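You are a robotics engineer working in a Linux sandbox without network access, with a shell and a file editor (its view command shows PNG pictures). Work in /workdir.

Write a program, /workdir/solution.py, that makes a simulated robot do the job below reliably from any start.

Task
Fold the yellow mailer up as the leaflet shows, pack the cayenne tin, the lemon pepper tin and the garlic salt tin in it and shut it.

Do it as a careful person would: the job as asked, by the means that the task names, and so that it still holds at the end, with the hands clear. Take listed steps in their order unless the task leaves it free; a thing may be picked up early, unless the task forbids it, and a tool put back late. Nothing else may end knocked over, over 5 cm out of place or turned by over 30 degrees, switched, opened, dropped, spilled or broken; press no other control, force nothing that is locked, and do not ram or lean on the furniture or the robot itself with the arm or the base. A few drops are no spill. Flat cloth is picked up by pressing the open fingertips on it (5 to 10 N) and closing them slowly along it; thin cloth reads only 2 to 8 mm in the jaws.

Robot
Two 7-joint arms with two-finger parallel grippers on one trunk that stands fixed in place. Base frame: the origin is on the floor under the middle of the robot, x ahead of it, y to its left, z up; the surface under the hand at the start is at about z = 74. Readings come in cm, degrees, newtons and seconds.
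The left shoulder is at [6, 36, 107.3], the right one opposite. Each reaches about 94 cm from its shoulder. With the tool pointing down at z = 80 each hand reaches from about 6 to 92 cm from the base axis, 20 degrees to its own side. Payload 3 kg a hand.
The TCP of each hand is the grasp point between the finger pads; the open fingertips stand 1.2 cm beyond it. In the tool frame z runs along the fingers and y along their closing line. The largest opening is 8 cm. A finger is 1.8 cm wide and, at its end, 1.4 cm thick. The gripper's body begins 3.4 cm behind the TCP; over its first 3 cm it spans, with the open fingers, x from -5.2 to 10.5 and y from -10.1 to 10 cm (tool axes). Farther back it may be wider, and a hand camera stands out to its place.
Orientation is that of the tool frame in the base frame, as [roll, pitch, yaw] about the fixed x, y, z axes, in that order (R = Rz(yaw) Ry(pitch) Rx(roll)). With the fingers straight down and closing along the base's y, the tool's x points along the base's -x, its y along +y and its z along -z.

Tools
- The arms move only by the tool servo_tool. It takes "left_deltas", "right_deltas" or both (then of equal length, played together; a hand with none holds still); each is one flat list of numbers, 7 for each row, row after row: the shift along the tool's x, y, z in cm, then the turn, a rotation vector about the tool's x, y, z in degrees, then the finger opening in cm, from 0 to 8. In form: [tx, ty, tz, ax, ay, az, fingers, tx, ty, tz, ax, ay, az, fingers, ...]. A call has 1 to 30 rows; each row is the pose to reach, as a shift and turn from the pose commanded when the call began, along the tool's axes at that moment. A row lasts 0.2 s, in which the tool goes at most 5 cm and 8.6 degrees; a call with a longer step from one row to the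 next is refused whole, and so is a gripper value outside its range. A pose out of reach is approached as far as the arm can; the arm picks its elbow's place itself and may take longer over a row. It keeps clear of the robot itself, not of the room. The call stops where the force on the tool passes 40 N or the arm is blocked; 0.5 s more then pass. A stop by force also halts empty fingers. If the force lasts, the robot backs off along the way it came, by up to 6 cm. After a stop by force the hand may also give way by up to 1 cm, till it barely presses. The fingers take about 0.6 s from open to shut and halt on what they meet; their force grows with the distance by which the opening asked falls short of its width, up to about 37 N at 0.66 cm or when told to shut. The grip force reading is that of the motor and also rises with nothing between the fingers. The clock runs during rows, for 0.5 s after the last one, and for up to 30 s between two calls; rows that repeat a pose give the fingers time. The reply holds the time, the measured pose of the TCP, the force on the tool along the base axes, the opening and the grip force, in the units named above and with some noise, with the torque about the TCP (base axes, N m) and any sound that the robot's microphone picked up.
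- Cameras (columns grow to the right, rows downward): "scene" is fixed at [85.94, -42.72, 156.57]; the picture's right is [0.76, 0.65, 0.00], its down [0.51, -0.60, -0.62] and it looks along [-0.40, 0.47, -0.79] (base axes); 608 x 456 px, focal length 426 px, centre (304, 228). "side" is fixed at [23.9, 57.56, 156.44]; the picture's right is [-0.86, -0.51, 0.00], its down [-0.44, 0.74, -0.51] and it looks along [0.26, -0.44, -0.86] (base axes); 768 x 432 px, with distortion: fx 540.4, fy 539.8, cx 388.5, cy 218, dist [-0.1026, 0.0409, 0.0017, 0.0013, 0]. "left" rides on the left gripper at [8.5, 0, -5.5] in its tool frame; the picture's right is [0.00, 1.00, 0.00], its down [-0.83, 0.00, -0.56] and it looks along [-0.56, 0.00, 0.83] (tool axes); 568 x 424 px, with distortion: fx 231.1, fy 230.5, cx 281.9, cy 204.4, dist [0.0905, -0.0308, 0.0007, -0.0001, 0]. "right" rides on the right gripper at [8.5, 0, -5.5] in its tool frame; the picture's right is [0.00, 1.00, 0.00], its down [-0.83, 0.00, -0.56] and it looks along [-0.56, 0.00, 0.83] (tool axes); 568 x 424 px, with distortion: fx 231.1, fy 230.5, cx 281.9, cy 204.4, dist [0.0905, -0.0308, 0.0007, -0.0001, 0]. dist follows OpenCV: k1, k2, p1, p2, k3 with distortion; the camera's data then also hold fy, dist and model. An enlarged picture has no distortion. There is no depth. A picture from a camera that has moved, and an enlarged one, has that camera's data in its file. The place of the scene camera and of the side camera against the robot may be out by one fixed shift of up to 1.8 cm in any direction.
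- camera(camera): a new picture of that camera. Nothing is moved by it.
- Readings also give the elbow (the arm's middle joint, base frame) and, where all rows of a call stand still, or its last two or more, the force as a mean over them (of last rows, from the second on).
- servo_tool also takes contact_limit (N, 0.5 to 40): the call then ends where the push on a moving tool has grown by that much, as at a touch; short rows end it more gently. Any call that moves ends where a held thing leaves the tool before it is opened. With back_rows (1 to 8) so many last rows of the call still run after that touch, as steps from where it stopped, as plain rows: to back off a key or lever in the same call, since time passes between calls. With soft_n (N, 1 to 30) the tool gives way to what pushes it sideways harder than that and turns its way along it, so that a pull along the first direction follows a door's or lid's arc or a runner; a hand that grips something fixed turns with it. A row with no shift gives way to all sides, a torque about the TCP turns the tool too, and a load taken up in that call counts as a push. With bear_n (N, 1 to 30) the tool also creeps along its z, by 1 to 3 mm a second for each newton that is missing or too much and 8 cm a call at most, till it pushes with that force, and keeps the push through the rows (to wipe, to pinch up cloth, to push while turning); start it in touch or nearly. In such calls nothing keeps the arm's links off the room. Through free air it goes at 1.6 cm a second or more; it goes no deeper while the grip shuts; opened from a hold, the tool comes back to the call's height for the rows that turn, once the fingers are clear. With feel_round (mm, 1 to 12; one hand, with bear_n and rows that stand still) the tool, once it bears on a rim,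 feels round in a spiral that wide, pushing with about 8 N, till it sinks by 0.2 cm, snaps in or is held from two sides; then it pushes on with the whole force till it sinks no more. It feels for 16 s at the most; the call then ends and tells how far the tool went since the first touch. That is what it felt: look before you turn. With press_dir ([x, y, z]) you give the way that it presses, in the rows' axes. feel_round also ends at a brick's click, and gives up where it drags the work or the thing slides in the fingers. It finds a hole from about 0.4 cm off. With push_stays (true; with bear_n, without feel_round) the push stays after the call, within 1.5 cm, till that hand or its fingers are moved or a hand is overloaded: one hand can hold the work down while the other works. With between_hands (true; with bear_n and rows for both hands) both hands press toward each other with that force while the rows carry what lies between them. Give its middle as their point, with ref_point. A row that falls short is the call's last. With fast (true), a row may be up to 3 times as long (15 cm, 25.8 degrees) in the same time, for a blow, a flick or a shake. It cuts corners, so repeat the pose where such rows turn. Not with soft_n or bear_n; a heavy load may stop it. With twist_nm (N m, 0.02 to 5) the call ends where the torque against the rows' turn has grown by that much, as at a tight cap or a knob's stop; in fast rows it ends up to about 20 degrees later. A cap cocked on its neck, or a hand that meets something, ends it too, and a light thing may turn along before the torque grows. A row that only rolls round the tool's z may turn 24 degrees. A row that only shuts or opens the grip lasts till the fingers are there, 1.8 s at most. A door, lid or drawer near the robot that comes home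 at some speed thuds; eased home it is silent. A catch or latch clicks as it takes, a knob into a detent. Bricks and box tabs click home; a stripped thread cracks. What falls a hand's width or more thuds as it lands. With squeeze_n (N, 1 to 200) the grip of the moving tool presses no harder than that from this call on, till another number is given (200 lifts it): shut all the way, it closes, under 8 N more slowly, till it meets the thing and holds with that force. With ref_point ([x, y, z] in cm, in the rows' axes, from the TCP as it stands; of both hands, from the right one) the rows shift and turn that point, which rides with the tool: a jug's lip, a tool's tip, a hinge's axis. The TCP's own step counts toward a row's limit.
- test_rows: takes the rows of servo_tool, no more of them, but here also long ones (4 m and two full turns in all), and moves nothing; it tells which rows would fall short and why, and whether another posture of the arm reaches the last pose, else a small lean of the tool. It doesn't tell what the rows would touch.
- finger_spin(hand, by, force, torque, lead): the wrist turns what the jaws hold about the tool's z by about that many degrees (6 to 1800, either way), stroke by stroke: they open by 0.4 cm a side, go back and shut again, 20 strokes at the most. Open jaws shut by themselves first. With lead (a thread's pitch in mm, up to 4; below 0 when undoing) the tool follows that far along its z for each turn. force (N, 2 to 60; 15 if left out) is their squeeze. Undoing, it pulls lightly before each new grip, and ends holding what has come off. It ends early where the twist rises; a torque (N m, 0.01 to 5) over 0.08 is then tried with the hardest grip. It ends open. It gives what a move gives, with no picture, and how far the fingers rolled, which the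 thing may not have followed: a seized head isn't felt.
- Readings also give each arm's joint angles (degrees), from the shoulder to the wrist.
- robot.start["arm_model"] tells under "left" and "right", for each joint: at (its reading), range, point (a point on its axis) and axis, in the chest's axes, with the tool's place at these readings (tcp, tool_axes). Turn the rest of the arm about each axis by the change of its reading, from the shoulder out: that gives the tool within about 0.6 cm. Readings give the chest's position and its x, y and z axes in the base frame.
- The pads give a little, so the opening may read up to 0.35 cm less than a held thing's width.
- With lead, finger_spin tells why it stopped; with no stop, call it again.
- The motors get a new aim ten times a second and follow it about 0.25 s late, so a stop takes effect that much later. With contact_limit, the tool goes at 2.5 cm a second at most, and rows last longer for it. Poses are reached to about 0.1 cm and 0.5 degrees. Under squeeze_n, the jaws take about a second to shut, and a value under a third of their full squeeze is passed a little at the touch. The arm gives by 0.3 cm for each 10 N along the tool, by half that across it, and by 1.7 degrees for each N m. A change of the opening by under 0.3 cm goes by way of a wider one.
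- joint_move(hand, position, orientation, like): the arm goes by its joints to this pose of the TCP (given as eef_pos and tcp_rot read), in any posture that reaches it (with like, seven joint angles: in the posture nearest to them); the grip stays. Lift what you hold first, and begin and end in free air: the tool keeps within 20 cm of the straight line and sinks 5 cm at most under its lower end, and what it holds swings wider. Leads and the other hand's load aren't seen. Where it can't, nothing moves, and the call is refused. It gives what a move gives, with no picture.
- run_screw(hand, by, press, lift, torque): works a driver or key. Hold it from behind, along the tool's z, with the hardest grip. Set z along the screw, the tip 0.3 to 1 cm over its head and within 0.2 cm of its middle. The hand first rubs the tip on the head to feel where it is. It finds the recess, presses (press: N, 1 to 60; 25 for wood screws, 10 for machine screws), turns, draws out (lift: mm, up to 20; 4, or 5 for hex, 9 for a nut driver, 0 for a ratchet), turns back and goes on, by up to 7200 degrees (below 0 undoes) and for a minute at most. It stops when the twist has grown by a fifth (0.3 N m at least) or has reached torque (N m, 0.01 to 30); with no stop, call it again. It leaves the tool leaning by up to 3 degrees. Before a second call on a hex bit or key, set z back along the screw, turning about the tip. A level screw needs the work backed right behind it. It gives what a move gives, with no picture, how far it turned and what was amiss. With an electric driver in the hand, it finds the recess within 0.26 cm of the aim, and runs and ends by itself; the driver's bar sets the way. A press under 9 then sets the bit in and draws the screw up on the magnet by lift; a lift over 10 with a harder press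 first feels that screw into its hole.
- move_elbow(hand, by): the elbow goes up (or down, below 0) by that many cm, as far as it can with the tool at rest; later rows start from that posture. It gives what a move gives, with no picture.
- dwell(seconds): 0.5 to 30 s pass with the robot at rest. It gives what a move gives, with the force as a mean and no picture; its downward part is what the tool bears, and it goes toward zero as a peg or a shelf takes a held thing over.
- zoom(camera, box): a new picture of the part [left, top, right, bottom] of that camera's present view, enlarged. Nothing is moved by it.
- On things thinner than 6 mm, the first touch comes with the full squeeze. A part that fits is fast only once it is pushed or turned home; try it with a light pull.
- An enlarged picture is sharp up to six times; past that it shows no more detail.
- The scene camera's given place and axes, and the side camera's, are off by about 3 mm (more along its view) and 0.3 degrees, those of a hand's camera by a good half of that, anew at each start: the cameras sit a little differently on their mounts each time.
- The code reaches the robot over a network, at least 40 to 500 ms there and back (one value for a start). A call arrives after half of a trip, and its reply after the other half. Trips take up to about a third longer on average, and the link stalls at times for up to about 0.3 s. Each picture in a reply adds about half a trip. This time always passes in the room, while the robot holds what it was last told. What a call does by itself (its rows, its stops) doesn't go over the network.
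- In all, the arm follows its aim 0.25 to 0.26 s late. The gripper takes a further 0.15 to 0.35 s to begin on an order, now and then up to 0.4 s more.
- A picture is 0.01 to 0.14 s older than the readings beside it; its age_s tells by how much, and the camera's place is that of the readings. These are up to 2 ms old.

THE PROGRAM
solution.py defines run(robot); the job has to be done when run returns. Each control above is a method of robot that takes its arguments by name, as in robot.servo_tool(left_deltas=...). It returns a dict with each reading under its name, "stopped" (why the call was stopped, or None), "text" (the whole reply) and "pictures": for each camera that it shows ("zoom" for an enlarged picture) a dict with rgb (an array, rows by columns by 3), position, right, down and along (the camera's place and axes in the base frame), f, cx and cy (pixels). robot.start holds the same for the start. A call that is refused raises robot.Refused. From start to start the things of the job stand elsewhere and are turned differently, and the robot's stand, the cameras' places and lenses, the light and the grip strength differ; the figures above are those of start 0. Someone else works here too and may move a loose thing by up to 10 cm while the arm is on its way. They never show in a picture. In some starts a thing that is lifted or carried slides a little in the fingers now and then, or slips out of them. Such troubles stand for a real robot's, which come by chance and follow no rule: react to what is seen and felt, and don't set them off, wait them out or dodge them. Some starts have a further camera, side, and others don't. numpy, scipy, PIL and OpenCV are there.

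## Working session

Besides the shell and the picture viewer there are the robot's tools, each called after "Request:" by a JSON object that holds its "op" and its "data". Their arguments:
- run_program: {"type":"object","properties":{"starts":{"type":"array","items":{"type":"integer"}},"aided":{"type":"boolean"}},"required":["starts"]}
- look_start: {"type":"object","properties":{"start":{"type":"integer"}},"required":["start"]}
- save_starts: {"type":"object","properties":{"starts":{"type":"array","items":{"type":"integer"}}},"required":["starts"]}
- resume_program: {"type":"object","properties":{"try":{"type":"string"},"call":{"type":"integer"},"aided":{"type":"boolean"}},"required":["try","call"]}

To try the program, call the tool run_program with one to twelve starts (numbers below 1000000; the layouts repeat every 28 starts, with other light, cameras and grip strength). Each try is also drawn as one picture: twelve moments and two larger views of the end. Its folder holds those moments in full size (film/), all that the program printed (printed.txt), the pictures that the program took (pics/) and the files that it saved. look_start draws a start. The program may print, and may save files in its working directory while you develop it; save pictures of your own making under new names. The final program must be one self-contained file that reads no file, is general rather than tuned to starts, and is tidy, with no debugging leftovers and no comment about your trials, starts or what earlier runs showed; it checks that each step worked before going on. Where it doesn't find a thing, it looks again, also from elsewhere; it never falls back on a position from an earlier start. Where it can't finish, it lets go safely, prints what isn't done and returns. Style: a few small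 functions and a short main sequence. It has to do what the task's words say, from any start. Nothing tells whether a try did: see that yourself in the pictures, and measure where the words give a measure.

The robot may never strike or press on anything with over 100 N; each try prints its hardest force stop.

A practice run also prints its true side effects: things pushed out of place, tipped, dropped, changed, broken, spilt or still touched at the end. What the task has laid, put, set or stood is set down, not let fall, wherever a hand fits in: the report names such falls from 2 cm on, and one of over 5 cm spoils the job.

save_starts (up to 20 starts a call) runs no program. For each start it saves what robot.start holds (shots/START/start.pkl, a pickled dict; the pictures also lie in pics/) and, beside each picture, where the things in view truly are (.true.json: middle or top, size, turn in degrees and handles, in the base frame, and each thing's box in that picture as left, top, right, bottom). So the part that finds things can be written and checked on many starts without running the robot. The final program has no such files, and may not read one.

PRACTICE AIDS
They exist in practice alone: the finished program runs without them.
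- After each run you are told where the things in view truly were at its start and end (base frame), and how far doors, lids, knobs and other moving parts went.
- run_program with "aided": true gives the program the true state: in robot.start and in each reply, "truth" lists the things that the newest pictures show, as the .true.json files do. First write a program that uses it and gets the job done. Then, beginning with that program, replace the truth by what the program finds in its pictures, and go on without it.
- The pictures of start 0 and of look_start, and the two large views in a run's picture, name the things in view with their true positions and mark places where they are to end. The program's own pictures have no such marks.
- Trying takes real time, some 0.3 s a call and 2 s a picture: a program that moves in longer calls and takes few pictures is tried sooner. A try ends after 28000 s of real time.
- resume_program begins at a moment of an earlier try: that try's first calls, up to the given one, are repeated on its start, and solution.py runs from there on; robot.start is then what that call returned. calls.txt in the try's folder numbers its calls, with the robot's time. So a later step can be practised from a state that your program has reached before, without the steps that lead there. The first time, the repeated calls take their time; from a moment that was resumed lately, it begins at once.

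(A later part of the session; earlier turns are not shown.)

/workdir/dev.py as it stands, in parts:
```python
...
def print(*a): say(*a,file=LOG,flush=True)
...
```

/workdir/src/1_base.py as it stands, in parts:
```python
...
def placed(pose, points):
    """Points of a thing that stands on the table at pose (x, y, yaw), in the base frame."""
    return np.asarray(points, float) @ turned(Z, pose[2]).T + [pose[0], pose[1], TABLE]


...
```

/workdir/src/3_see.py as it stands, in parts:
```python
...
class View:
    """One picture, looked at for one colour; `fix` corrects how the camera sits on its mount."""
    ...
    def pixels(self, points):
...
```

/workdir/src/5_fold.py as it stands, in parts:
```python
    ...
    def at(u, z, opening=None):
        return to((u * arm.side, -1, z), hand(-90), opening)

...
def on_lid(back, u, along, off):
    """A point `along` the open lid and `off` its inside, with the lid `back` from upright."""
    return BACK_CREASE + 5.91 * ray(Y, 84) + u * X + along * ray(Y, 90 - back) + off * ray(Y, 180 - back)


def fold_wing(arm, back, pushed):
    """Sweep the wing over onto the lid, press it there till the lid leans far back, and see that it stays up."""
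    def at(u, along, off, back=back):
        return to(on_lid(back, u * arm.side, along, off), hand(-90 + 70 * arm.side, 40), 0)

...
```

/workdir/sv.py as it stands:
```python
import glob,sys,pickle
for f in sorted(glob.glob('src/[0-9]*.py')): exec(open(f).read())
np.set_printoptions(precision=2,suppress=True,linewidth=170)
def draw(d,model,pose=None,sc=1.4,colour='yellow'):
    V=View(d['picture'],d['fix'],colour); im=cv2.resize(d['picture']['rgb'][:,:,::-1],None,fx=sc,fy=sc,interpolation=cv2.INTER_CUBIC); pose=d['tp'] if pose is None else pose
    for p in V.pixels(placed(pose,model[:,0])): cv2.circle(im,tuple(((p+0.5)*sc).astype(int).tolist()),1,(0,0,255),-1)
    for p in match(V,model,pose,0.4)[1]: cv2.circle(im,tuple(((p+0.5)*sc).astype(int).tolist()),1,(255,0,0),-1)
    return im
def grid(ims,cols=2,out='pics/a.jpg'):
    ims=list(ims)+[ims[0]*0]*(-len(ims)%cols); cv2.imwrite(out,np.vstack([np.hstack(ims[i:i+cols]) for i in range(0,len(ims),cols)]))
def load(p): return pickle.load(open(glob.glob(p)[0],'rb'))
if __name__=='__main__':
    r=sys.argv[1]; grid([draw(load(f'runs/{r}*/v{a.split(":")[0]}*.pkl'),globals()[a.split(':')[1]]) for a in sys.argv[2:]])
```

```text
truly, parts that move: yellow mailer right back ear turns from 90 (shut) to 0 (open) degrees: 0 at the start, -19.9 to 144.7 on the way, 89.4 at the end; yellow mailer right outer wall turns from 90 (shut) to 0 (open) degrees: -0 at the start, -0 to 90.4 on the way, 89.5 at the end; yellow mailer back wall turns from 90 (shut) to 0 (open) degrees: -0 at the start, -0 to 143.5 on the way, 83.4 at the end; yellow mailer right wall top turns from 90 (shut) to 0 (open) degrees: -0 at the start, -0 to 92.7 on the way, 89.7 at the end; yellow mailer right lid wing turns from 90 (shut) to 0 (open) degrees: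 0 at the start, -0.1 to 171.6 on the way, 98.5 at the end; yellow mailer right inner wall turns from 90 (shut) to 0 (open) degrees: -0 at the start, -0 to 110.4 on the way, 89.6 at the end; yellow mailer lid turns from 90 (shut) to 0 (open) degrees: -0 at the start, -57 to 26.1 on the way, -32.1 at the end; yellow mailer right front ear turns from 90 (shut) to 0 (open) degrees: -0 at the start, -0 to 171.1 on the way, 89.4 at the end
HALT 215 the right wing would not fold
elbow (-38.22, 'overlook') raised 7

start 37: the program ran to its end; ended at 453 s after 190 calls; force stops 0; side effects: fry mailer front is still touched; picture: runs/097_start37/film.png
truly, at the start (base frame, cm): yellow mailer middle [51.7, 18.2, 74.1], turned 68.0 degrees; cayenne tin middle [57.6, -26.5, 75.6], turned 40.0 degrees; yellow mailer inside top [51.3, 18.4, 74.3], turned 68.0 degrees; lemon pepper tin middle [52.4, -19.7, 75.6], turned 35.0 degrees; garlic salt tin middle [47.3, -12.9, 75.6], turned 41.0 degrees; small teal board middle [52.4, -19.7, 74.4], turned 37.0 degrees; yellow mailer front wall middle [59.1, 15.1, 74.1], turned to 0.0 degrees (shut 90.0, open 0.0); yellow mailer leaflet middle [77.9, 22.5, 87.3], turned -93.0 degrees; yellow mailer right front ear middle [63.5, 26.0, 74.1], turned to -0.0 degrees (shut 90.0, open 0.0); yellow mailer right outer wall middle [56.5, 30.0, 74.1], turned to -0.0 degrees (shut 90.0, open 0.0); yellow mailer back wall middle [44.2, 21.3, 74.1], turned to -0.0 degrees (shut 90.0, open 0.0); yellow mailer right wall top middle [57.8, 33.1, 74.1], turned to -0.0 degrees (shut 90.0, open 0.0); yellow mailer right back ear middle [48.8, 32.1, 74.1], turned to 0.0 degrees (shut 90.0, open 0.0); yellow mailer left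 front ear middle [54.5, 4.3, 74.1], turned to -0.0 degrees (shut 90.0, open 0.0); yellow mailer left outer wall middle [46.8, 6.4, 74.1], turned to -0.0 degrees (shut 90.0, open 0.0); yellow mailer right inner wall middle [59.0, 36.0, 74.1], turned to -0.0 degrees (shut 90.0, open 0.0)
truly, at the end (base frame, cm): yellow mailer middle [48.6, 29.0, 74.1], turned -90.0 degrees; cayenne tin middle [57.6, -26.5, 75.6], turned 40.0 degrees; yellow mailer inside top [49.0, 29.1, 74.3], turned -90.0 degrees; lemon pepper tin middle [52.4, -19.7, 75.6], turned 35.0 degrees; garlic salt tin middle [47.3, -12.9, 75.6], turned 41.0 degrees; yellow mailer left front ear middle [45.6, 38.6, 77.0], turned to 89.4 degrees (shut 90.0, open 0.0); yellow mailer left inner wall middle [48.5, 38.2, 77.2], turned to 92.5 degrees (shut 90.0, open 0.0); yellow mailer left wall top middle [48.5, 38.6, 80.1], turned to 86.8 degrees (shut 90.0, open 0.0); yellow mailer left outer wall middle [48.5, 38.9, 77.1], turned to 89.5 degrees (shut 90.0, open 0.0); yellow mailer front wall middle [43.4, 29.0, 77.1], turned to 89.5 degrees (shut 90.0, open 0.0); yellow mailer left back ear middle [51.8, 38.6, 77.2], turned to 89.4 degrees (shut 90.0, open 0.0); yellow mailer back wall middle [54.1, 29.1, 77.1], turned to 83.3 degrees (shut 90.0, open 0.0); yellow mailer right wall top middle [48.6, 19.5, 80.1], turned to 89.3 degrees (shut 90.0, open 0.0); yellow mailer left lid wing middle [57.6, 39.9, 83.9], turned to -1.2 degrees (shut 90.0, open 0.0); yellow mailer lid middle [57.6, 29.1, 83.9], turned to -32.0 degrees (shut 90.0, open 0.0); yellow mailer right front ear middle [45.7, 19.5, 77.0], turned to 89.4 degrees (shut 90.0, open 0.0)
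truly, parts that move: yellow mailer front wall turns from 90 (shut) to 0 (open) degrees: 0 at the start, 0 to 96 on the way, 89.5 at the end; yellow mailer right front ear turns from 90 (shut) to 0 (open) degrees: -0 at the start, -0 to 169.9 on the way, 89.4 at the end; yellow mailer right outer wall turns from 90 (shut) to 0 (open) degrees: -0 at the start, -0 to 90.4 on the way, 89.5 at the end; yellow mailer back wall turns from 90 (shut) to 0 (open) degrees: -0 at the start, -0 to 144.1 on the way, 83.3 at the end; yellow mailer right wall top turns from 90 (shut) to 0 (open) degrees: -0 at the start, -0 to 93 on the way, 89.3 at the end; yellow mailer right back ear turns from 90 (shut) to 0 (open) degrees: 0 at the start, -21.4 to 143 on the way, 89.4 at the end; yellow mailer left front ear turns from 90 (shut) to 0 (open) degrees: -0 at the start, -0 to 164.3 on the way, 89.4 at the end; yellow mailer left outer wall turns from 90 (shut) to 0 (open) degrees: -0 at the start, -0 to 90.3 on the way, 89.5 at the end
HALT 188 the right wing would not fold
elbow (-38.8, 'overlook') raised 5

start 40: the program ran to its end; ended at 428 s after 192 calls; force stops 1, the hardest at 40 N; side effects: fry mailer front is still touched; picture: runs/097_start40/film.png
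truly, at the start (base frame, cm): yellow mailer middle [50.3, 18.9, 74.1], turned -89.0 degrees; cayenne tin middle [80.7, -22.1, 75.6], turned 90.0 degrees; yellow mailer inside top [50.7, 18.9, 74.3], turned -89.0 degrees; lemon pepper tin middle [72.2, -21.7, 75.6], turned 85.0 degrees; garlic salt tin middle [63.7, -21.2, 75.6], turned 91.0 degrees; yellow mailer front wall middle [42.3, 18.7, 74.1], turned to 0.0 degrees (shut 90.0, open 0.0); yellow mailer left outer wall middle [50.1, 31.7, 74.1], turned to -0.0 degrees (shut 90.0, open 0.0); yellow mailer left front ear middle [42.2, 30.5, 74.1], turned to -0.0 degrees (shut 90.0, open 0.0); yellow mailer back wall middle [58.5, 19.0, 74.1], turned to -0.0 degrees (shut 90.0, open 0.0); yellow mailer left wall top middle [50.1, 35.0, 74.1], turned to -0.0 degrees (shut 90.0, open 0.0); yellow mailer left back ear middle [58.1, 30.8, 74.1], turned to 0.0 degrees (shut 90.0, open 0.0); yellow mailer right front ear middle [42.6, 7.0, 74.1], turned to -0.0 degrees (shut 90.0, open 0.0); yellow mailer right outer wall middle [50.6, 6.1, 74.1], turned to -0.0 degrees (shut 90.0, open 0.0); yellow mailer left inner wall middle [50.0, 38.2, 74.1], turned to -0.0 degrees (shut 90.0, open 0.0); yellow mailer right back ear middle [58.5, 7.3, 74.1], turned to 0.0 degrees (shut 90.0, open 0.0); yellow mailer lid middle [66.4, 19.2, 74.1], turned to -0.0 degrees (shut 90.0, open 0.0)
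truly, at the end (base frame, cm): yellow mailer middle [50.1, 29.0, 74.1], turned -90.0 degrees; cayenne tin middle [80.7, -22.1, 75.6], turned 90.0 degrees; yellow mailer inside top [50.5, 29.0, 74.3], turned -90.0 degrees; lemon pepper tin middle [72.2, -21.7, 75.6], turned 85.0 degrees; garlic salt tin middle [63.7, -21.2, 75.6], turned 91.0 degrees; yellow mailer left front ear middle [47.2, 38.5, 77.0], turned to 89.4 degrees (shut 90.0, open 0.0); yellow mailer left inner wall middle [50.1, 38.1, 77.2], turned to 92.2 degrees (shut 90.0, open 0.0); yellow mailer left wall top middle [50.1, 38.5, 80.1], turned to 87.1 degrees (shut 90.0, open 0.0); yellow mailer left outer wall middle [50.1, 38.8, 77.1], turned to 89.5 degrees (shut 90.0, open 0.0); yellow mailer front wall middle [44.9, 29.0, 77.1], turned to 89.2 degrees (shut 90.0, open 0.0); yellow mailer left back ear middle [53.4, 38.5, 77.2], turned to 89.4 degrees (shut 90.0, open 0.0); yellow mailer back wall middle [55.6, 29.0, 77.1], turned to 83.3 degrees (shut 90.0, open 0.0); yellow mailer left lid wing middle [59.1, 39.8, 83.9], turned to -1.2 degrees (shut 90.0, open 0.0); yellow mailer right wall top middle [50.1, 19.5, 80.1], turned to 89.4 degrees (shut 90.0, open 0.0); yellow mailer lid middle [59.1, 29.0, 83.9], turned to -31.6 degrees (shut 90.0, open 0.0); yellow mailer right front ear middle [47.2, 19.5, 77.0], turned to 89.4 degrees (shut 90.0, open 0.0)
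truly, parts that move: yellow mailer front wall turns from 90 (shut) to 0 (open) degrees: 0 at the start, 0 to 96.1 on the way, 89.2 at the end; yellow mailer left outer wall turns from 90 (shut) to 0 (open) degrees: -0 at the start, -3.5 to 90.4 on the way, 89.5 at the end; yellow mailer left front ear turns from 90 (shut) to 0 (open) degrees: -0 at the start, -0 to 171 on the way, 89.4 at the end; yellow mailer back wall turns from 90 (shut) to 0 (open) degrees: -0 at the start, -0.4 to 145.8 on the way, 83.3 at the end; yellow mailer left wall top turns from 90 (shut) to 0 (open) degrees: -0 at the start, -0.2 to 88.7 on the way, 87.1 at the end; yellow mailer left back ear turns from 90 (shut) to 0 (open) degrees: 0 at the start, -26.1 to 143 on the way, 89.4 at the end; yellow mailer right front ear turns from 90 (shut) to 0 (open) degrees: -0 at the start, -0 to 172 on the way, 89.4 at the end; yellow mailer right outer wall turns from 90 (shut) to 0 (open) degrees: -0 at the start, -0.9 to 90.6 on the way, 89.5 at the end
HALT 190 the right wing would not fold
elbow (-35.65, 'overlook') raised 6

start 53: the program ran to its end; ended at 459 s after 186 calls; force stops 1, the hardest at 40 N; side effects: fry mailer front is still touched; picture: runs/097_start53/film.png
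truly, at the start (base frame, cm): yellow mailer middle [46.4, 14.6, 74.1], turned 26.0 degrees; cayenne tin middle [61.2, -24.6, 75.6], turned 12.0 degrees; yellow mailer inside top [46.2, 15.0, 74.3], turned 26.0 degrees; lemon pepper tin middle [59.9, -16.2, 75.6], turned 7.0 degrees; garlic salt tin middle [58.6, -7.8, 75.6], turned 13.0 degrees; yellow mailer right outer wall middle [57.9, 20.2, 74.1], turned to -0.0 degrees (shut 90.0, open 0.0); yellow mailer right wall top middle [60.8, 21.6, 74.1], turned to -0.0 degrees (shut 90.0, open 0.0); yellow mailer right back ear middle [53.5, 26.9, 74.1], turned to 0.0 degrees (shut 90.0, open 0.0); yellow mailer right front ear middle [60.4, 12.6, 74.1], turned to -0.0 degrees (shut 90.0, open 0.0); yellow mailer right inner wall middle [63.7, 23.0, 74.1], turned to -0.0 degrees (shut 90.0, open 0.0); yellow mailer back wall middle [42.8, 21.9, 74.1], turned to -0.0 degrees (shut 90.0, open 0.0); yellow mailer front wall middle [49.9, 7.3, 74.1], turned to 0.0 degrees (shut 90.0, open 0.0); small teal board middle [59.9, -16.2, 74.4], turned 9.0 degrees; yellow mailer leaflet middle [79.1, 22.8, 87.3], turned -93.0 degrees; yellow mailer right lid wing middle [49.1, 33.8, 74.1], turned to 0.0 degrees (shut 90.0, open 0.0); yellow mailer lid middle [39.4, 29.0, 74.1], turned to -0.0 degrees (shut 90.0, open 0.0)
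truly, at the end (base frame, cm): yellow mailer middle [49.5, 29.2, 74.1], turned -90.0 degrees; cayenne tin middle [61.2, -24.6, 75.6], turned 12.0 degrees; yellow mailer inside top [49.9, 29.2, 74.3], turned -90.0 degrees; lemon pepper tin middle [59.9, -16.2, 75.6], turned 7.0 degrees; garlic salt tin middle [58.6, -7.8, 75.6], turned 13.0 degrees; yellow mailer left front ear middle [46.5, 38.7, 77.0], turned to 89.4 degrees (shut 90.0, open 0.0); yellow mailer left inner wall middle [49.4, 38.3, 77.2], turned to 92.3 degrees (shut 90.0, open 0.0); yellow mailer left wall top middle [49.4, 38.7, 80.1], turned to 87.0 degrees (shut 90.0, open 0.0); yellow mailer left outer wall middle [49.4, 39.0, 77.1], turned to 89.5 degrees (shut 90.0, open 0.0); yellow mailer front wall middle [44.3, 29.1, 77.1], turned to 88.9 degrees (shut 90.0, open 0.0); yellow mailer left back ear middle [52.7, 38.7, 77.2], turned to 89.4 degrees (shut 90.0, open 0.0); yellow mailer back wall middle [55.0, 29.2, 77.1], turned to 83.2 degrees (shut 90.0, open 0.0); yellow mailer right wall top middle [49.6, 19.6, 80.1], turned to 89.1 degrees (shut 90.0, open 0.0); yellow mailer left lid wing middle [58.3, 40.1, 84.0], turned to -1.1 degrees (shut 90.0, open 0.0); yellow mailer lid middle [58.3, 29.3, 84.0], turned to -30.0 degrees (shut 90.0, open 0.0); yellow mailer right front ear middle [46.6, 19.6, 77.0], turned to 89.4 degrees (shut 90.0, open 0.0)
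truly, parts that move: yellow mailer right outer wall turns from 90 (shut) to 0 (open) degrees: -0 at the start, -0 to 90.6 on the way, 89.5 at the end; yellow mailer right wall top turns from 90 (shut) to 0 (open) degrees: -0 at the start, -0 to 92 on the way, 89.1 at the end; yellow mailer right back ear turns from 90 (shut) to 0 (open) degrees: 0 at the start, -12.7 to 143.1 on the way, 89.4 at the end; yellow mailer right front ear turns from 90 (shut) to 0 (open) degrees: -0 at the start, -0 to 172 on the way, 89.4 at the end; yellow mailer right inner wall turns from 90 (shut) to 0 (open) degrees: -0 at the start, -0 to 108.6 on the way, 90.1 at the end; yellow mailer back wall turns from 90 (shut) to 0 (open) degrees: -0 at the start, -0 to 140.9 on the way, 83.2 at the end; yellow mailer front wall turns from 90 (shut) to 0 (open) degrees: 0 at the start, 0 to 95.5 on the way, 88.9 at the end; yellow mailer right lid wing turns from 90 (shut) to 0 (open) degrees: 0 at the start, 0 to 172 on the way, 101.3 at the end
HALT 184 the right wing would not fold
elbow (-38.77, 'overlook') raised 5

start 74: the program ran to its end; ended at 454 s after 195 calls; force stops 0; side effects: fry mailer front is still touched; picture: runs/097_start74/film.png
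truly, at the start (base frame, cm): yellow mailer middle [54.1, 3.0, 74.2], turned -62.0 degrees; cayenne tin middle [51.1, -36.7, 75.7], turned -3.0 degrees; yellow mailer inside top [54.4, 3.2, 74.3], turned -62.0 degrees; lemon pepper tin middle [52.0, -28.3, 75.7], turned -8.0 degrees; garlic salt tin middle [52.9, -19.8, 75.7], turned -2.0 degrees; yellow mailer front wall middle [46.9, -0.8, 74.2], turned to 0.0 degrees (shut 90.0, open 0.0); yellow mailer left front ear middle [41.5, 9.6, 74.2], turned to 0.0 degrees (shut 90.0, open 0.0); yellow mailer left outer wall middle [48.1, 14.3, 74.2], turned to -0.0 degrees (shut 90.0, open 0.0); yellow mailer left wall top middle [46.5, 17.2, 74.2], turned to -0.0 degrees (shut 90.0, open 0.0); small teal board middle [52.0, -28.3, 74.4], turned -6.0 degrees; yellow mailer back wall middle [61.2, 6.8, 74.2], turned to -0.0 degrees (shut 90.0, open 0.0); yellow mailer left back ear middle [55.6, 17.1, 74.2], turned to -0.0 degrees (shut 90.0, open 0.0); yellow mailer left inner wall middle [45.0, 20.0, 74.2], turned to -0.0 degrees (shut 90.0, open 0.0); yellow mailer right front ear middle [52.6, -11.1, 74.2], turned to -0.0 degrees (shut 90.0, open 0.0); yellow mailer right outer wall middle [60.1, -8.3, 74.2], turned to -0.0 degrees (shut 90.0, open 0.0); yellow mailer right back ear middle [66.6, -3.6, 74.2], turned to -0.0 degrees (shut 90.0, open 0.0)
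truly, at the end (base frame, cm): yellow mailer middle [50.2, 29.1, 74.1], turned -90.0 degrees; cayenne tin middle [51.1, -36.6, 75.6], turned -2.0 degrees; yellow mailer inside top [50.6, 29.1, 74.3], turned -90.0 degrees; lemon pepper tin middle [51.8, -28.2, 75.6], turned -7.0 degrees; garlic salt tin middle [52.6, -19.7, 75.6], turned -1.0 degrees; yellow mailer left inner wall middle [50.1, 38.3, 77.2], turned to 92.3 degrees (shut 90.0, open 0.0); yellow mailer left wall top middle [50.1, 38.7, 80.1], turned to 87.0 degrees (shut 90.0, open 0.0); yellow mailer left outer wall middle [50.1, 39.0, 77.1], turned to 89.5 degrees (shut 90.0, open 0.0); yellow mailer front wall middle [45.0, 29.1, 77.1], turned to 89.5 degrees (shut 90.0, open 0.0); yellow mailer left back ear middle [53.3, 38.7, 77.2], turned to 89.4 degrees (shut 90.0, open 0.0); yellow mailer back wall middle [55.6, 29.2, 77.1], turned to 83.3 degrees (shut 90.0, open 0.0); yellow mailer right wall top middle [50.2, 19.6, 80.1], turned to 89.3 degrees (shut 90.0, open 0.0); yellow mailer left lid wing middle [59.1, 40.0, 83.9], turned to -1.1 degrees (shut 90.0, open 0.0); yellow mailer lid middle [59.1, 29.2, 83.9], turned to -31.8 degrees (shut 90.0, open 0.0); yellow mailer right front ear middle [47.3, 19.6, 77.0], turned to 89.4 degrees (shut 90.0, open 0.0); yellow mailer right inner wall middle [50.2, 20.0, 77.2], turned to 90.0 degrees (shut 90.0, open 0.0)
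truly, parts that move: yellow mailer front wall turns from 90 (shut) to 0 (open) degrees: 0 at the start, 0 to 96 on the way, 89.5 at the end; yellow mailer left front ear turns from 90 (shut) to 0 (open) degrees: 0 at the start, 0 to 164.9 on the way, 89.4 at the end; yellow mailer left outer wall turns from 90 (shut) to 0 (open) degrees: -0 at the start, -0.2 to 90.4 on the way, 89.5 at the end; yellow mailer left wall top turns from 90 (shut) to 0 (open) degrees: -0 at the start, -0.1 to 90.1 on the way, 87 at the end; yellow mailer back wall turns from 90 (shut) to 0 (open) degrees: -0 at the start, -0 to 144.3 on the way, 83.3 at the end; yellow mailer left back ear turns from 90 (shut) to 0 (open) degrees: -0 at the start, -22 to 141.5 on the way, 89.4 at the end; yellow mailer left inner wall turns from 90 (shut) to 0 (open) degrees: -0 at the start, -0 to 110.1 on the way, 92.3 at the end; yellow mailer right front ear turns from 90 (shut) to 0 (open) degrees: -0 at the start, -0 to 172 on the way, 89.4 at the end
HALT 193 the right wing would not fold
elbow (-35.46, 'overlook') raised 8

start 47: the program ran to its end; ended at 441 s after 185 calls; force stops 0; side effects: fry mailer front is still touched; picture: runs/097_start47/film.png
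truly, at the start (base frame, cm): yellow mailer middle [36.8, 10.3, 74.1], turned -103.0 degrees; cayenne tin middle [70.5, -13.0, 75.6], turned 100.0 degrees; yellow mailer inside top [37.2, 10.2, 74.3], turned -103.0 degrees; lemon pepper tin middle [62.1, -14.0, 75.6], turned 95.0 degrees; garlic salt tin middle [53.6, -15.0, 75.6], turned 101.0 degrees; yellow mailer leaflet middle [77.4, 22.7, 87.3], turned -101.0 degrees; yellow mailer left lid wing middle [54.9, 17.3, 74.1], turned to 0.0 degrees (shut 90.0, open 0.0); yellow mailer left back ear middle [47.2, 20.0, 74.1], turned to 0.0 degrees (shut 90.0, open 0.0); yellow mailer lid middle [52.5, 6.7, 74.1], turned to -0.0 degrees (shut 90.0, open 0.0); yellow mailer tuck flap middle [59.9, 5.1, 74.1], turned to -0.0 degrees (shut 90.0, open 0.0); yellow mailer left wall top middle [40.4, 26.0, 74.1], turned to -0.0 degrees (shut 90.0, open 0.0); yellow mailer left inner wall middle [41.1, 29.1, 74.1], turned to -0.0 degrees (shut 90.0, open 0.0); yellow mailer left outer wall middle [39.7, 22.8, 74.1], turned to -0.0 degrees (shut 90.0, open 0.0); yellow mailer back wall middle [44.8, 8.5, 74.1], turned to -0.0 degrees (shut 90.0, open 0.0); small teal board middle [62.1, -14.0, 74.4], turned 97.0 degrees; yellow mailer right lid wing middle [50.1, -3.9, 74.1], turned to 0.0 degrees (shut 90.0, open 0.0)
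truly, at the end (base frame, cm): yellow mailer middle [45.6, 29.1, 74.1], turned -90.0 degrees; cayenne tin middle [70.5, -13.0, 75.6], turned 100.0 degrees; yellow mailer inside top [46.0, 29.1, 74.3], turned -90.0 degrees; lemon pepper tin middle [62.1, -14.0, 75.6], turned 95.0 degrees; garlic salt tin middle [53.6, -15.0, 75.6], turned 101.0 degrees; yellow mailer left front ear middle [42.6, 38.6, 77.0], turned to 89.4 degrees (shut 90.0, open 0.0); yellow mailer left inner wall middle [45.6, 38.2, 77.3], turned to 95.0 degrees (shut 90.0, open 0.0); yellow mailer left wall top middle [45.6, 38.6, 80.1], turned to 84.2 degrees (shut 90.0, open 0.0); yellow mailer left outer wall middle [45.6, 38.9, 77.1], turned to 89.5 degrees (shut 90.0, open 0.0); yellow mailer front wall middle [40.4, 29.1, 77.1], turned to 88.9 degrees (shut 90.0, open 0.0); yellow mailer left back ear middle [48.8, 38.6, 77.2], turned to 89.4 degrees (shut 90.0, open 0.0); yellow mailer back wall middle [51.1, 29.1, 77.1], turned to 83.2 degrees (shut 90.0, open 0.0); yellow mailer right wall top middle [45.6, 19.6, 80.1], turned to 89.0 degrees (shut 90.0, open 0.0); yellow mailer left lid wing middle [54.6, 40.0, 83.9], turned to -0.6 degrees (shut 90.0, open 0.0); yellow mailer lid middle [54.5, 29.1, 83.9], turned to -31.8 degrees (shut 90.0, open 0.0); yellow mailer right front ear middle [42.6, 19.6, 77.0], turned to 89.4 degrees (shut 90.0, open 0.0)
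truly, parts that move: yellow mailer left lid wing turns from 90 (shut) to 0 (open) degrees: 0 at the start, -0.8 to 0.5 on the way, -0.6 at the end; yellow mailer left back ear turns from 90 (shut) to 0 (open) degrees: 0 at the start, -18.9 to 141.6 on the way, 89.4 at the end; yellow mailer lid turns from 90 (shut) to 0 (open) degrees: -0 at the start, -56.1 to 30.2 on the way, -31.8 at the end; yellow mailer tuck flap turns from 90 (shut) to 0 (open) degrees: -0 at the start, -0.6 to 7.9 on the way, -0.6 at the end; yellow mailer left wall top turns from 90 (shut) to 0 (open) degrees: -0 at the start, -0 to 88.8 on the way, 84.2 at the end; yellow mailer left inner wall turns from 90 (shut) to 0 (open) degrees: -0 at the start, -0 to 110.1 on the way, 95 at the end; yellow mailer left outer wall turns from 90 (shut) to 0 (open) degrees: -0 at the start, -0 to 90.4 on the way, 89.5 at the end; yellow mailer back wall turns from 90 (shut) to 0 (open) degrees: -0 at the start, -0 to 143.2 on the way, 83.2 at the end
HALT 183 the right wing would not fold
elbow (-35.68, 'overlook') raised 6

start 29: the program ran to its end; ended at 459 s after 185 calls; force stops 0; side effects: fry mailer front is still touched; picture: runs/097_start29/film.png
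truly, at the start (base frame, cm): yellow mailer middle [50.5, 23.8, 74.1], turned -121.0 degrees; cayenne tin middle [75.1, -13.7, 75.6], turned 105.0 degrees; yellow mailer inside top [50.8, 23.6, 74.3], turned -121.0 degrees; lemon pepper tin middle [66.8, -15.5, 75.6], turned 100.0 degrees; garlic salt tin middle [58.5, -17.3, 75.6], turned 106.0 degrees; yellow mailer left back ear middle [63.4, 29.8, 74.1], turned to 0.0 degrees (shut 90.0, open 0.0); yellow mailer back wall middle [57.5, 19.6, 74.1], turned to -0.0 degrees (shut 90.0, open 0.0); yellow mailer left outer wall middle [57.1, 34.8, 74.1], turned to -0.0 degrees (shut 90.0, open 0.0); yellow mailer left wall top middle [58.8, 37.6, 74.1], turned to -0.0 degrees (shut 90.0, open 0.0); yellow mailer left lid wing middle [69.9, 24.8, 74.1], turned to 0.0 degrees (shut 90.0, open 0.0); yellow mailer lid middle [64.3, 15.5, 74.1], turned to -0.0 degrees (shut 90.0, open 0.0); yellow mailer left front ear middle [49.7, 37.9, 74.1], turned to -0.0 degrees (shut 90.0, open 0.0); yellow mailer left inner wall middle [60.4, 40.3, 74.1], turned to -0.0 degrees (shut 90.0, open 0.0); yellow mailer front wall middle [43.6, 27.9, 74.1], turned to 0.0 degrees (shut 90.0, open 0.0); small teal board middle [66.8, -15.5, 74.4], turned 102.0 degrees; yellow mailer right back ear middle [51.3, 9.6, 74.1], turned to 0.0 degrees (shut 90.0, open 0.0)
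truly, at the end (base frame, cm): yellow mailer middle [50.1, 29.2, 74.1], turned -89.0 degrees; cayenne tin middle [75.1, -13.7, 75.6], turned 105.0 degrees; yellow mailer inside top [50.5, 29.2, 74.3], turned -89.0 degrees; lemon pepper tin middle [66.8, -15.5, 75.6], turned 100.0 degrees; garlic salt tin middle [58.5, -17.3, 75.6], turned 106.0 degrees; yellow mailer left front ear middle [47.1, 38.6, 77.0], turned to 89.4 degrees (shut 90.0, open 0.0); yellow mailer left inner wall middle [50.0, 38.3, 77.2], turned to 92.8 degrees (shut 90.0, open 0.0); yellow mailer left wall top middle [50.0, 38.7, 80.1], turned to 86.4 degrees (shut 90.0, open 0.0); yellow mailer left outer wall middle [50.0, 39.0, 77.1], turned to 89.5 degrees (shut 90.0, open 0.0); yellow mailer front wall middle [45.0, 29.1, 77.1], turned to 89.4 degrees (shut 90.0, open 0.0); yellow mailer left back ear middle [53.3, 38.7, 77.2], turned to 89.4 degrees (shut 90.0, open 0.0); yellow mailer back wall middle [55.6, 29.2, 77.1], turned to 83.3 degrees (shut 90.0, open 0.0); yellow mailer left lid wing middle [59.0, 40.1, 83.9], turned to 0.0 degrees (shut 90.0, open 0.0); yellow mailer right wall top middle [50.3, 19.6, 80.1], turned to 89.5 degrees (shut 90.0, open 0.0); yellow mailer lid middle [59.1, 29.3, 83.9], turned to -32.6 degrees (shut 90.0, open 0.0); yellow mailer right front ear middle [47.3, 19.6, 77.0], turned to 89.4 degrees (shut 90.0, open 0.0)
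truly, parts that move: yellow mailer left back ear turns from 90 (shut) to 0 (open) degrees: 0 at the start, -21.8 to 144.1 on the way, 89.4 at the end; yellow mailer back wall turns from 90 (shut) to 0 (open) degrees: -0 at the start, -0 to 144.2 on the way, 83.3 at the end; yellow mailer left outer wall turns from 90 (shut) to 0 (open) degrees: -0 at the start, -0 to 90.4 on the way, 89.5 at the end; yellow mailer left wall top turns from 90 (shut) to 0 (open) degrees: -0 at the start, -0 to 89 on the way, 86.4 at the end; yellow mailer left lid wing turns from 90 (shut) to 0 (open) degrees: 0 at the start, 0 to 0 on the way, 0 at the end; yellow mailer lid turns from 90 (shut) to 0 (open) degrees: -0 at the start, -57.1 to 32.5 on the way, -32.6 at the end; yellow mailer left front ear turns from 90 (shut) to 0 (open) degrees: -0 at the start, -0 to 167.5 on the way, 89.4 at the end; yellow mailer left inner wall turns from 90 (shut) to 0 (open) degrees: -0 at the start, -0 to 110.6 on the way, 92.8 at the end
HALT 183 the right wing would not fold
elbow (-35.98, 'overlook') raised 6

start 31: the program ran to its end; ended at 446 s after 195 calls; force stops 1, the hardest at 40 N; side effects: fry mailer front is still touched; picture: runs/097_start31/film.png
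truly, at the start (base frame, cm): yellow mailer middle [56.6, 11.5, 74.1], turned -73.0 degrees; cayenne tin middle [50.7, -16.7, 75.6], turned -153.0 degrees; yellow mailer inside top [57.0, 11.6, 74.3], turned -73.0 degrees; lemon pepper tin middle [54.1, -24.5, 75.6], turned -158.0 degrees; garlic salt tin middle [57.5, -32.3, 75.6], turned -152.0 degrees; small teal board middle [54.1, -24.5, 74.4], turned -156.0 degrees; yellow mailer back wall middle [64.4, 13.9, 74.1], turned to -0.0 degrees (shut 90.0, open 0.0); yellow mailer lid middle [72.0, 16.2, 74.1], turned to -0.0 degrees (shut 90.0, open 0.0); yellow mailer right inner wall middle [62.2, -6.9, 74.1], turned to -0.0 degrees (shut 90.0, open 0.0); yellow mailer right back ear middle [67.7, 2.6, 74.1], turned to 0.0 degrees (shut 90.0, open 0.0); yellow mailer left back ear middle [60.8, 25.1, 74.1], turned to 0.0 degrees (shut 90.0, open 0.0); yellow mailer right lid wing middle [75.2, 5.8, 74.1], turned to 0.0 degrees (shut 90.0, open 0.0); yellow mailer left lid wing middle [68.8, 26.6, 74.1], turned to 0.0 degrees (shut 90.0, open 0.0); yellow mailer right wall top middle [61.3, -3.9, 74.1], turned to -0.0 degrees (shut 90.0, open 0.0); yellow mailer right outer wall middle [60.4, -0.7, 74.1], turned to -0.0 degrees (shut 90.0, open 0.0); yellow mailer right front ear middle [52.4, -2.0, 74.1], turned to -0.0 degrees (shut 90.0, open 0.0)
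truly, at the end (base frame, cm): yellow mailer middle [50.3, 29.4, 74.1], turned -90.0 degrees; cayenne tin middle [50.7, -16.7, 75.6], turned -153.0 degrees; yellow mailer inside top [50.7, 29.4, 74.3], turned -90.0 degrees; lemon pepper tin middle [54.1, -24.5, 75.6], turned -158.0 degrees; garlic salt tin middle [57.5, -32.3, 75.6], turned -152.0 degrees; yellow mailer left front ear middle [47.3, 38.9, 77.0], turned to 89.4 degrees (shut 90.0, open 0.0); yellow mailer left inner wall middle [50.3, 38.5, 77.3], turned to 95.2 degrees (shut 90.0, open 0.0); yellow mailer left wall top middle [50.3, 38.9, 80.1], turned to 84.0 degrees (shut 90.0, open 0.0); yellow mailer left outer wall middle [50.3, 39.2, 77.1], turned to 89.5 degrees (shut 90.0, open 0.0); yellow mailer front wall middle [45.1, 29.3, 77.1], turned to 89.1 degrees (shut 90.0, open 0.0); yellow mailer left back ear middle [53.5, 38.9, 77.2], turned to 89.4 degrees (shut 90.0, open 0.0); yellow mailer back wall middle [55.8, 29.4, 77.1], turned to 83.1 degrees (shut 90.0, open 0.0); yellow mailer right wall top middle [50.4, 19.8, 80.1], turned to 88.4 degrees (shut 90.0, open 0.0); yellow mailer left lid wing middle [59.3, 40.3, 83.9], turned to -1.1 degrees (shut 90.0, open 0.0); yellow mailer right front ear middle [47.4, 19.8, 77.0], turned to 89.4 degrees (shut 90.0, open 0.0); yellow mailer lid middle [59.3, 29.4, 83.9], turned to -31.6 degrees (shut 90.0, open 0.0)
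truly, parts that move: yellow mailer back wall turns from 90 (shut) to 0 (open) degrees: -0 at the start, -0 to 144.2 on the way, 83.1 at the end; yellow mailer lid turns from 90 (shut) to 0 (open) degrees: -0 at the start, -56 to 18.9 on the way, -31.6 at the end; yellow mailer right inner wall turns from 90 (shut) to 0 (open) degrees: -0 at the start, -0 to 112.3 on the way, 89.9 at the end; yellow mailer right back ear turns from 90 (shut) to 0 (open) degrees: 0 at the start, -21.7 to 142.9 on the way, 89.4 at the end; yellow mailer left back ear turns from 90 (shut) to 0 (open) degrees: 0 at the start, -21.7 to 143.7 on the way, 89.4 at the end; yellow mailer right lid wing turns from 90 (shut) to 0 (open) degrees: 0 at the start, 0 to 172 on the way, 100.1 at the end; yellow mailer left lid wing turns from 90 (shut) to 0 (open) degrees: 0 at the start, -1.5 to 0.1 on the way, -1.1 at the end; yellow mailer right wall top turns from 90 (shut) to 0 (open) degrees: -0 at the start, -0 to 91.7 on the way, 88.4 at the end
HALT 193 the right wing would not fold
elbow (-36.68, 'overlook') raised 6

start 44: the program ran to its end; ended at 420 s after 191 calls; force stops 0; side effects: fry mailer front is still touched; picture: runs/097_start44/film.png
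truly, at the start (base frame, cm): yellow mailer middle [57.3, 19.4, 74.1], turned -66.0 degrees; cayenne tin middle [54.0, -9.8, 75.6], turned -175.0 degrees; yellow mailer inside top [57.7, 19.6, 74.3], turned -66.0 degrees; lemon pepper tin middle [54.2, -18.3, 75.6], turned 180.0 degrees; garlic salt tin middle [54.4, -26.8, 75.6], turned -174.0 degrees; yellow mailer left outer wall middle [52.1, 31.1, 74.1], turned to -0.0 degrees (shut 90.0, open 0.0); yellow mailer left front ear middle [45.2, 26.9, 74.1], turned to -0.0 degrees (shut 90.0, open 0.0); yellow mailer left wall top middle [50.8, 34.1, 74.1], turned to -0.0 degrees (shut 90.0, open 0.0); small teal board middle [54.2, -18.3, 74.4], turned -178.0 degrees; yellow mailer left inner wall middle [49.5, 37.0, 74.1], turned to -0.0 degrees (shut 90.0, open 0.0); yellow mailer front wall middle [49.9, 16.1, 74.1], turned to 0.0 degrees (shut 90.0, open 0.0); yellow mailer left back ear middle [59.8, 33.4, 74.1], turned to 0.0 degrees (shut 90.0, open 0.0); yellow mailer back wall middle [64.7, 22.7, 74.1], turned to -0.0 degrees (shut 90.0, open 0.0); yellow mailer left lid wing middle [67.6, 35.8, 74.1], turned to 0.0 degrees (shut 90.0, open 0.0); yellow mailer lid middle [72.0, 25.9, 74.1], turned to -0.0 degrees (shut 90.0, open 0.0); yellow mailer right front ear middle [54.8, 5.4, 74.1], turned to -0.0 degrees (shut 90.0, open 0.0)
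truly, at the end (base frame, cm): yellow mailer middle [52.1, 29.0, 74.2], turned -90.0 degrees; cayenne tin middle [54.0, -9.8, 75.6], turned -175.0 degrees; yellow mailer inside top [52.5, 29.0, 74.3], turned -90.0 degrees; lemon pepper tin middle [54.2, -18.3, 75.6], turned 180.0 degrees; garlic salt tin middle [54.4, -26.8, 75.6], turned -174.0 degrees; yellow mailer left front ear middle [49.2, 38.6, 77.0], turned to 89.4 degrees (shut 90.0, open 0.0); yellow mailer left inner wall middle [52.1, 38.2, 77.2], turned to 92.1 degrees (shut 90.0, open 0.0); yellow mailer left wall top middle [52.1, 38.6, 80.1], turned to 87.2 degrees (shut 90.0, open 0.0); yellow mailer left outer wall middle [52.1, 38.9, 77.1], turned to 89.5 degrees (shut 90.0, open 0.0); yellow mailer front wall middle [46.9, 29.1, 77.1], turned to 89.3 degrees (shut 90.0, open 0.0); yellow mailer left back ear middle [55.3, 38.6, 77.2], turned to 89.4 degrees (shut 90.0, open 0.0); yellow mailer back wall middle [57.6, 29.0, 77.1], turned to 83.4 degrees (shut 90.0, open 0.0); yellow mailer left lid wing middle [61.1, 39.9, 83.9], turned to 0.0 degrees (shut 90.0, open 0.0); yellow mailer right wall top middle [52.0, 19.5, 80.1], turned to 89.9 degrees (shut 90.0, open 0.0); yellow mailer lid middle [61.0, 29.0, 83.9], turned to -32.5 degrees (shut 90.0, open 0.0); yellow mailer right front ear middle [49.1, 19.5, 77.0], turned to 89.4 degrees (shut 90.0, open 0.0)
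truly, parts that move: yellow mailer left outer wall turns from 90 (shut) to 0 (open) degrees: -0 at the start, -0.3 to 90.3 on the way, 89.5 at the end; yellow mailer left front ear turns from 90 (shut) to 0 (open) degrees: -0 at the start, -0 to 171.3 on the way, 89.4 at the end; yellow mailer left wall top turns from 90 (shut) to 0 (open) degrees: -0 at the start, -0 to 89.1 on the way, 87.2 at the end; yellow mailer left inner wall turns from 90 (shut) to 0 (open) degrees: -0 at the start, -0 to 109.8 on the way, 92.1 at the end; yellow mailer front wall turns from 90 (shut) to 0 (open) degrees: 0 at the start, 0 to 96.6 on the way, 89.3 at the end; yellow mailer left back ear turns from 90 (shut) to 0 (open) degrees: 0 at the start, -23.8 to 142.9 on the way, 89.4 at the end; yellow mailer back wall turns from 90 (shut) to 0 (open) degrees: -0 at the start, -0 to 145 on the way, 83.4 at the end; yellow mailer left lid wing turns from 90 (shut) to 0 (open) degrees: 0 at the start, 0 to 0 on the way, 0 at the end
HALT 189 the right wing would not fold
elbow (-35.73, 'overlook') raised 6

start 45: the program ran to its end; ended at 418 s after 188 calls; force stops 0; side effects: fry mailer front is still touched; picture: runs/097_start45/film.png
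truly, at the start (base frame, cm): yellow mailer middle [60.5, 14.9, 74.1], turned 81.0 degrees; cayenne tin middle [81.9, -23.7, 75.6], turned 83.0 degrees; yellow mailer inside top [60.2, 15.0, 74.3], turned 81.0 degrees; lemon pepper tin middle [73.5, -22.3, 75.6], turned 78.0 degrees; garlic salt tin middle [65.1, -20.9, 75.6], turned 84.0 degrees; yellow mailer right outer wall middle [62.6, 27.5, 74.1], turned to -0.0 degrees (shut 90.0, open 0.0); yellow mailer right back ear middle [54.6, 27.8, 74.1], turned to 0.0 degrees (shut 90.0, open 0.0); yellow mailer right wall top middle [63.2, 30.8, 74.1], turned to -0.0 degrees (shut 90.0, open 0.0); yellow mailer right inner wall middle [63.7, 33.9, 74.1], turned to -0.0 degrees (shut 90.0, open 0.0); yellow mailer left inner wall middle [57.4, -4.1, 74.1], turned to -0.0 degrees (shut 90.0, open 0.0); yellow mailer right front ear middle [70.3, 25.2, 74.1], turned to -0.0 degrees (shut 90.0, open 0.0); small teal board middle [73.5, -22.3, 74.4], turned 80.0 degrees; yellow mailer back wall middle [52.5, 16.2, 74.1], turned to -0.0 degrees (shut 90.0, open 0.0); yellow mailer right lid wing middle [46.5, 28.3, 74.1], turned to 0.0 degrees (shut 90.0, open 0.0); yellow mailer left wall top middle [57.9, -1.0, 74.1], turned to -0.0 degrees (shut 90.0, open 0.0); yellow mailer front wall middle [68.5, 13.6, 74.1], turned to 0.0 degrees (shut 90.0, open 0.0)
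truly, at the end (base frame, cm): yellow mailer middle [50.4, 29.2, 74.1], turned -90.0 degrees; cayenne tin middle [81.9, -23.7, 75.6], turned 83.0 degrees; yellow mailer inside top [50.8, 29.2, 74.3], turned -90.0 degrees; lemon pepper tin middle [73.5, -22.3, 75.6], turned 78.0 degrees; garlic salt tin middle [65.1, -20.9, 75.6], turned 84.0 degrees; yellow mailer left front ear middle [47.4, 38.7, 77.0], turned to 89.4 degrees (shut 90.0, open 0.0); yellow mailer left inner wall middle [50.3, 38.3, 77.2], turned to 92.8 degrees (shut 90.0, open 0.0); yellow mailer left wall top middle [50.3, 38.7, 80.1], turned to 86.4 degrees (shut 90.0, open 0.0); yellow mailer left outer wall middle [50.3, 39.0, 77.1], turned to 89.5 degrees (shut 90.0, open 0.0); yellow mailer front wall middle [45.2, 29.1, 77.1], turned to 89.3 degrees (shut 90.0, open 0.0); yellow mailer left back ear middle [53.5, 38.7, 77.2], turned to 89.4 degrees (shut 90.0, open 0.0); yellow mailer back wall middle [55.9, 29.2, 77.1], turned to 83.2 degrees (shut 90.0, open 0.0); yellow mailer left lid wing middle [59.3, 40.1, 83.9], turned to -1.2 degrees (shut 90.0, open 0.0); yellow mailer right wall top middle [50.4, 19.6, 80.1], turned to 89.1 degrees (shut 90.0, open 0.0); yellow mailer lid middle [59.3, 29.2, 83.9], turned to -31.7 degrees (shut 90.0, open 0.0); yellow mailer right front ear middle [47.5, 19.6, 77.0], turned to 89.4 degrees (shut 90.0, open 0.0)
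truly, parts that move: yellow mailer right outer wall turns from 90 (shut) to 0 (open) degrees: -0 at the start, -0 to 90.7 on the way, 89.5 at the end; yellow mailer right back ear turns from 90 (shut) to 0 (open) degrees: 0 at the start, -25.9 to 146 on the way, 89.4 at the end; yellow mailer right wall top turns from 90 (shut) to 0 (open) degrees: -0 at the start, -0 to 92.1 on the way, 89.1 at the end; yellow mailer right inner wall turns from 90 (shut) to 0 (open) degrees: -0 at the start, -0 to 109.9 on the way, 90.1 at the end; yellow mailer left inner wall turns from 90 (shut) to 0 (open) degrees: -0 at the start, -0 to 110.9 on the way, 92.8 at the end; yellow mailer right front ear turns from 90 (shut) to 0 (open) degrees: -0 at the start, -0 to 172 on the way, 89.4 at the end; yellow mailer back wall turns from 90 (shut) to 0 (open) degrees: -0 at the start, -0 to 145.7 on the way, 83.2 at the end; yellow mailer right lid wing turns from 90 (shut) to 0 (open) degrees: 0 at the start, 0 to 172 on the way, 99.6 at the end
HALT 186 the right wing would not fold
elbow (-39.25, 'overlook') raised 4
```

```bash
cd /workdir; cat > t4.py <<'E'
from sv import *
ims=[]
for r in ('62','45'):
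    f=sorted(glob.glob(f'runs/097_start{r}/v*fold_wing.pkl'))[0]; d=load(f)
    V=View(d['picture'],d['fix'],'yellow',d['hidden']); im=cv2.resize(d['picture']['rgb'][:,:,::-1],None,fx=1.4,fy=1.4)
    flat=[[on_lid(37,u,a,0) for u in (11,12,13) for a in (3.5,4.5,5.5)]]
    for p in V.pixels(placed(d['guess'],flat))[0]: cv2.circle(im,tuple((p*1.4).astype(int).tolist()),2,(0,0,255),-1)
    print(V.at(placed(d['guess'],flat))); ims.append(im)
grid(ims)
for f in sorted(glob.glob('runs/097*/v*fold_wing.pkl')):
    d=load(f); print(f[5:22],[round(t['now']) for t in d['truth'] if 'right lid wing' in t['name']],end=' ')
E
python3 t4.py; grep -h "force on the tool passed\|passed its limit" runs/097*/log.txt | cut -c1-200
```

```text
[[0. 0. 0. 0. 0. 0. 0. 0. 0.]]
[[0. 0. 0. 0. 0. 0. 0. 0. 0.]]
097_start29/v167_ [] 097_start29/v175_ [] 097_start29/v183_ [] 097_start31/v177_ [] 097_start31/v185_ [] 097_start31/v193_ [] 097_start37/v172_ [] 097_start37/v180_ [] 097_start37/v188_ [] 097_start40/v174_ [] 097_start40/v182_ [] 097_start40/v190_ [] 097_start44/v173_ [] 097_start44/v181_ [] 097_start44/v189_ [] 097_start45/v170_ [] 097_start45/v178_ [] 097_start45/v186_ [] 097_start47/v167_ [] 097_start47/v175_ [] 097_start47/v183_ [] 097_start53/v168_ [] 097_start53/v176_ [] 097_start53/v184_ [] 097_start62/v167_ [] 097_start62/v175_ [] 097_start62/v183_ [] 097_start66/v167_ [] 097_start66/v175_ [] 097_start66/v183_ [] 097_start69/v199_ [] 097_start69/v207_ [] 097_start69/v215_ [] 097_start74/v177_ [] 097_start74/v185_ [] 097_start74/v193_ [] [49] crease_back:750 L[0.09 2.22 3.55] F[-2.1  3.3  7.6] M[ 51.   19.6 -19.9] bw=133 l=-33 stopped in row 18 (right hand): the force on the tool passed its limit at 40 N (the readings are from after t
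[52] curl_lid:737 L[ 0.04 24.53 10.39] M[ 50.3  20.8 -17.5] l=6 stopped in row 3 (right hand): the force on the tool passed its limit at 40 N (the readings are from after the stop); the commanded pose
[45] curl_lid:737 L[-0.05 24.18 10.51] M[ 42.1  22.1 -13.9] l=8 stopped in row 3 (right hand): the force on the tool passed its limit at 40 N (the readings are from after the stop); the commanded pose
[46] curl_lid:737 L[ 0.11 24.08 10.54] M[ 50.   20.  -19.6] l=7 stopped in row 2 (right hand): the force on the tool passed its limit at 40 N (the readings are from after the stop); the commanded pose
[84] crease_back:758 L[ 0.11 19.86  6.63] F[-0.4 -0.4  2.3] M[ 49.6  20.3 -15.7] bw=80 l=-28 lbe=-7 rbe=-7 stopped in row 14 (right hand): the force on the tool passed its limit at 40 N (the readings 
```

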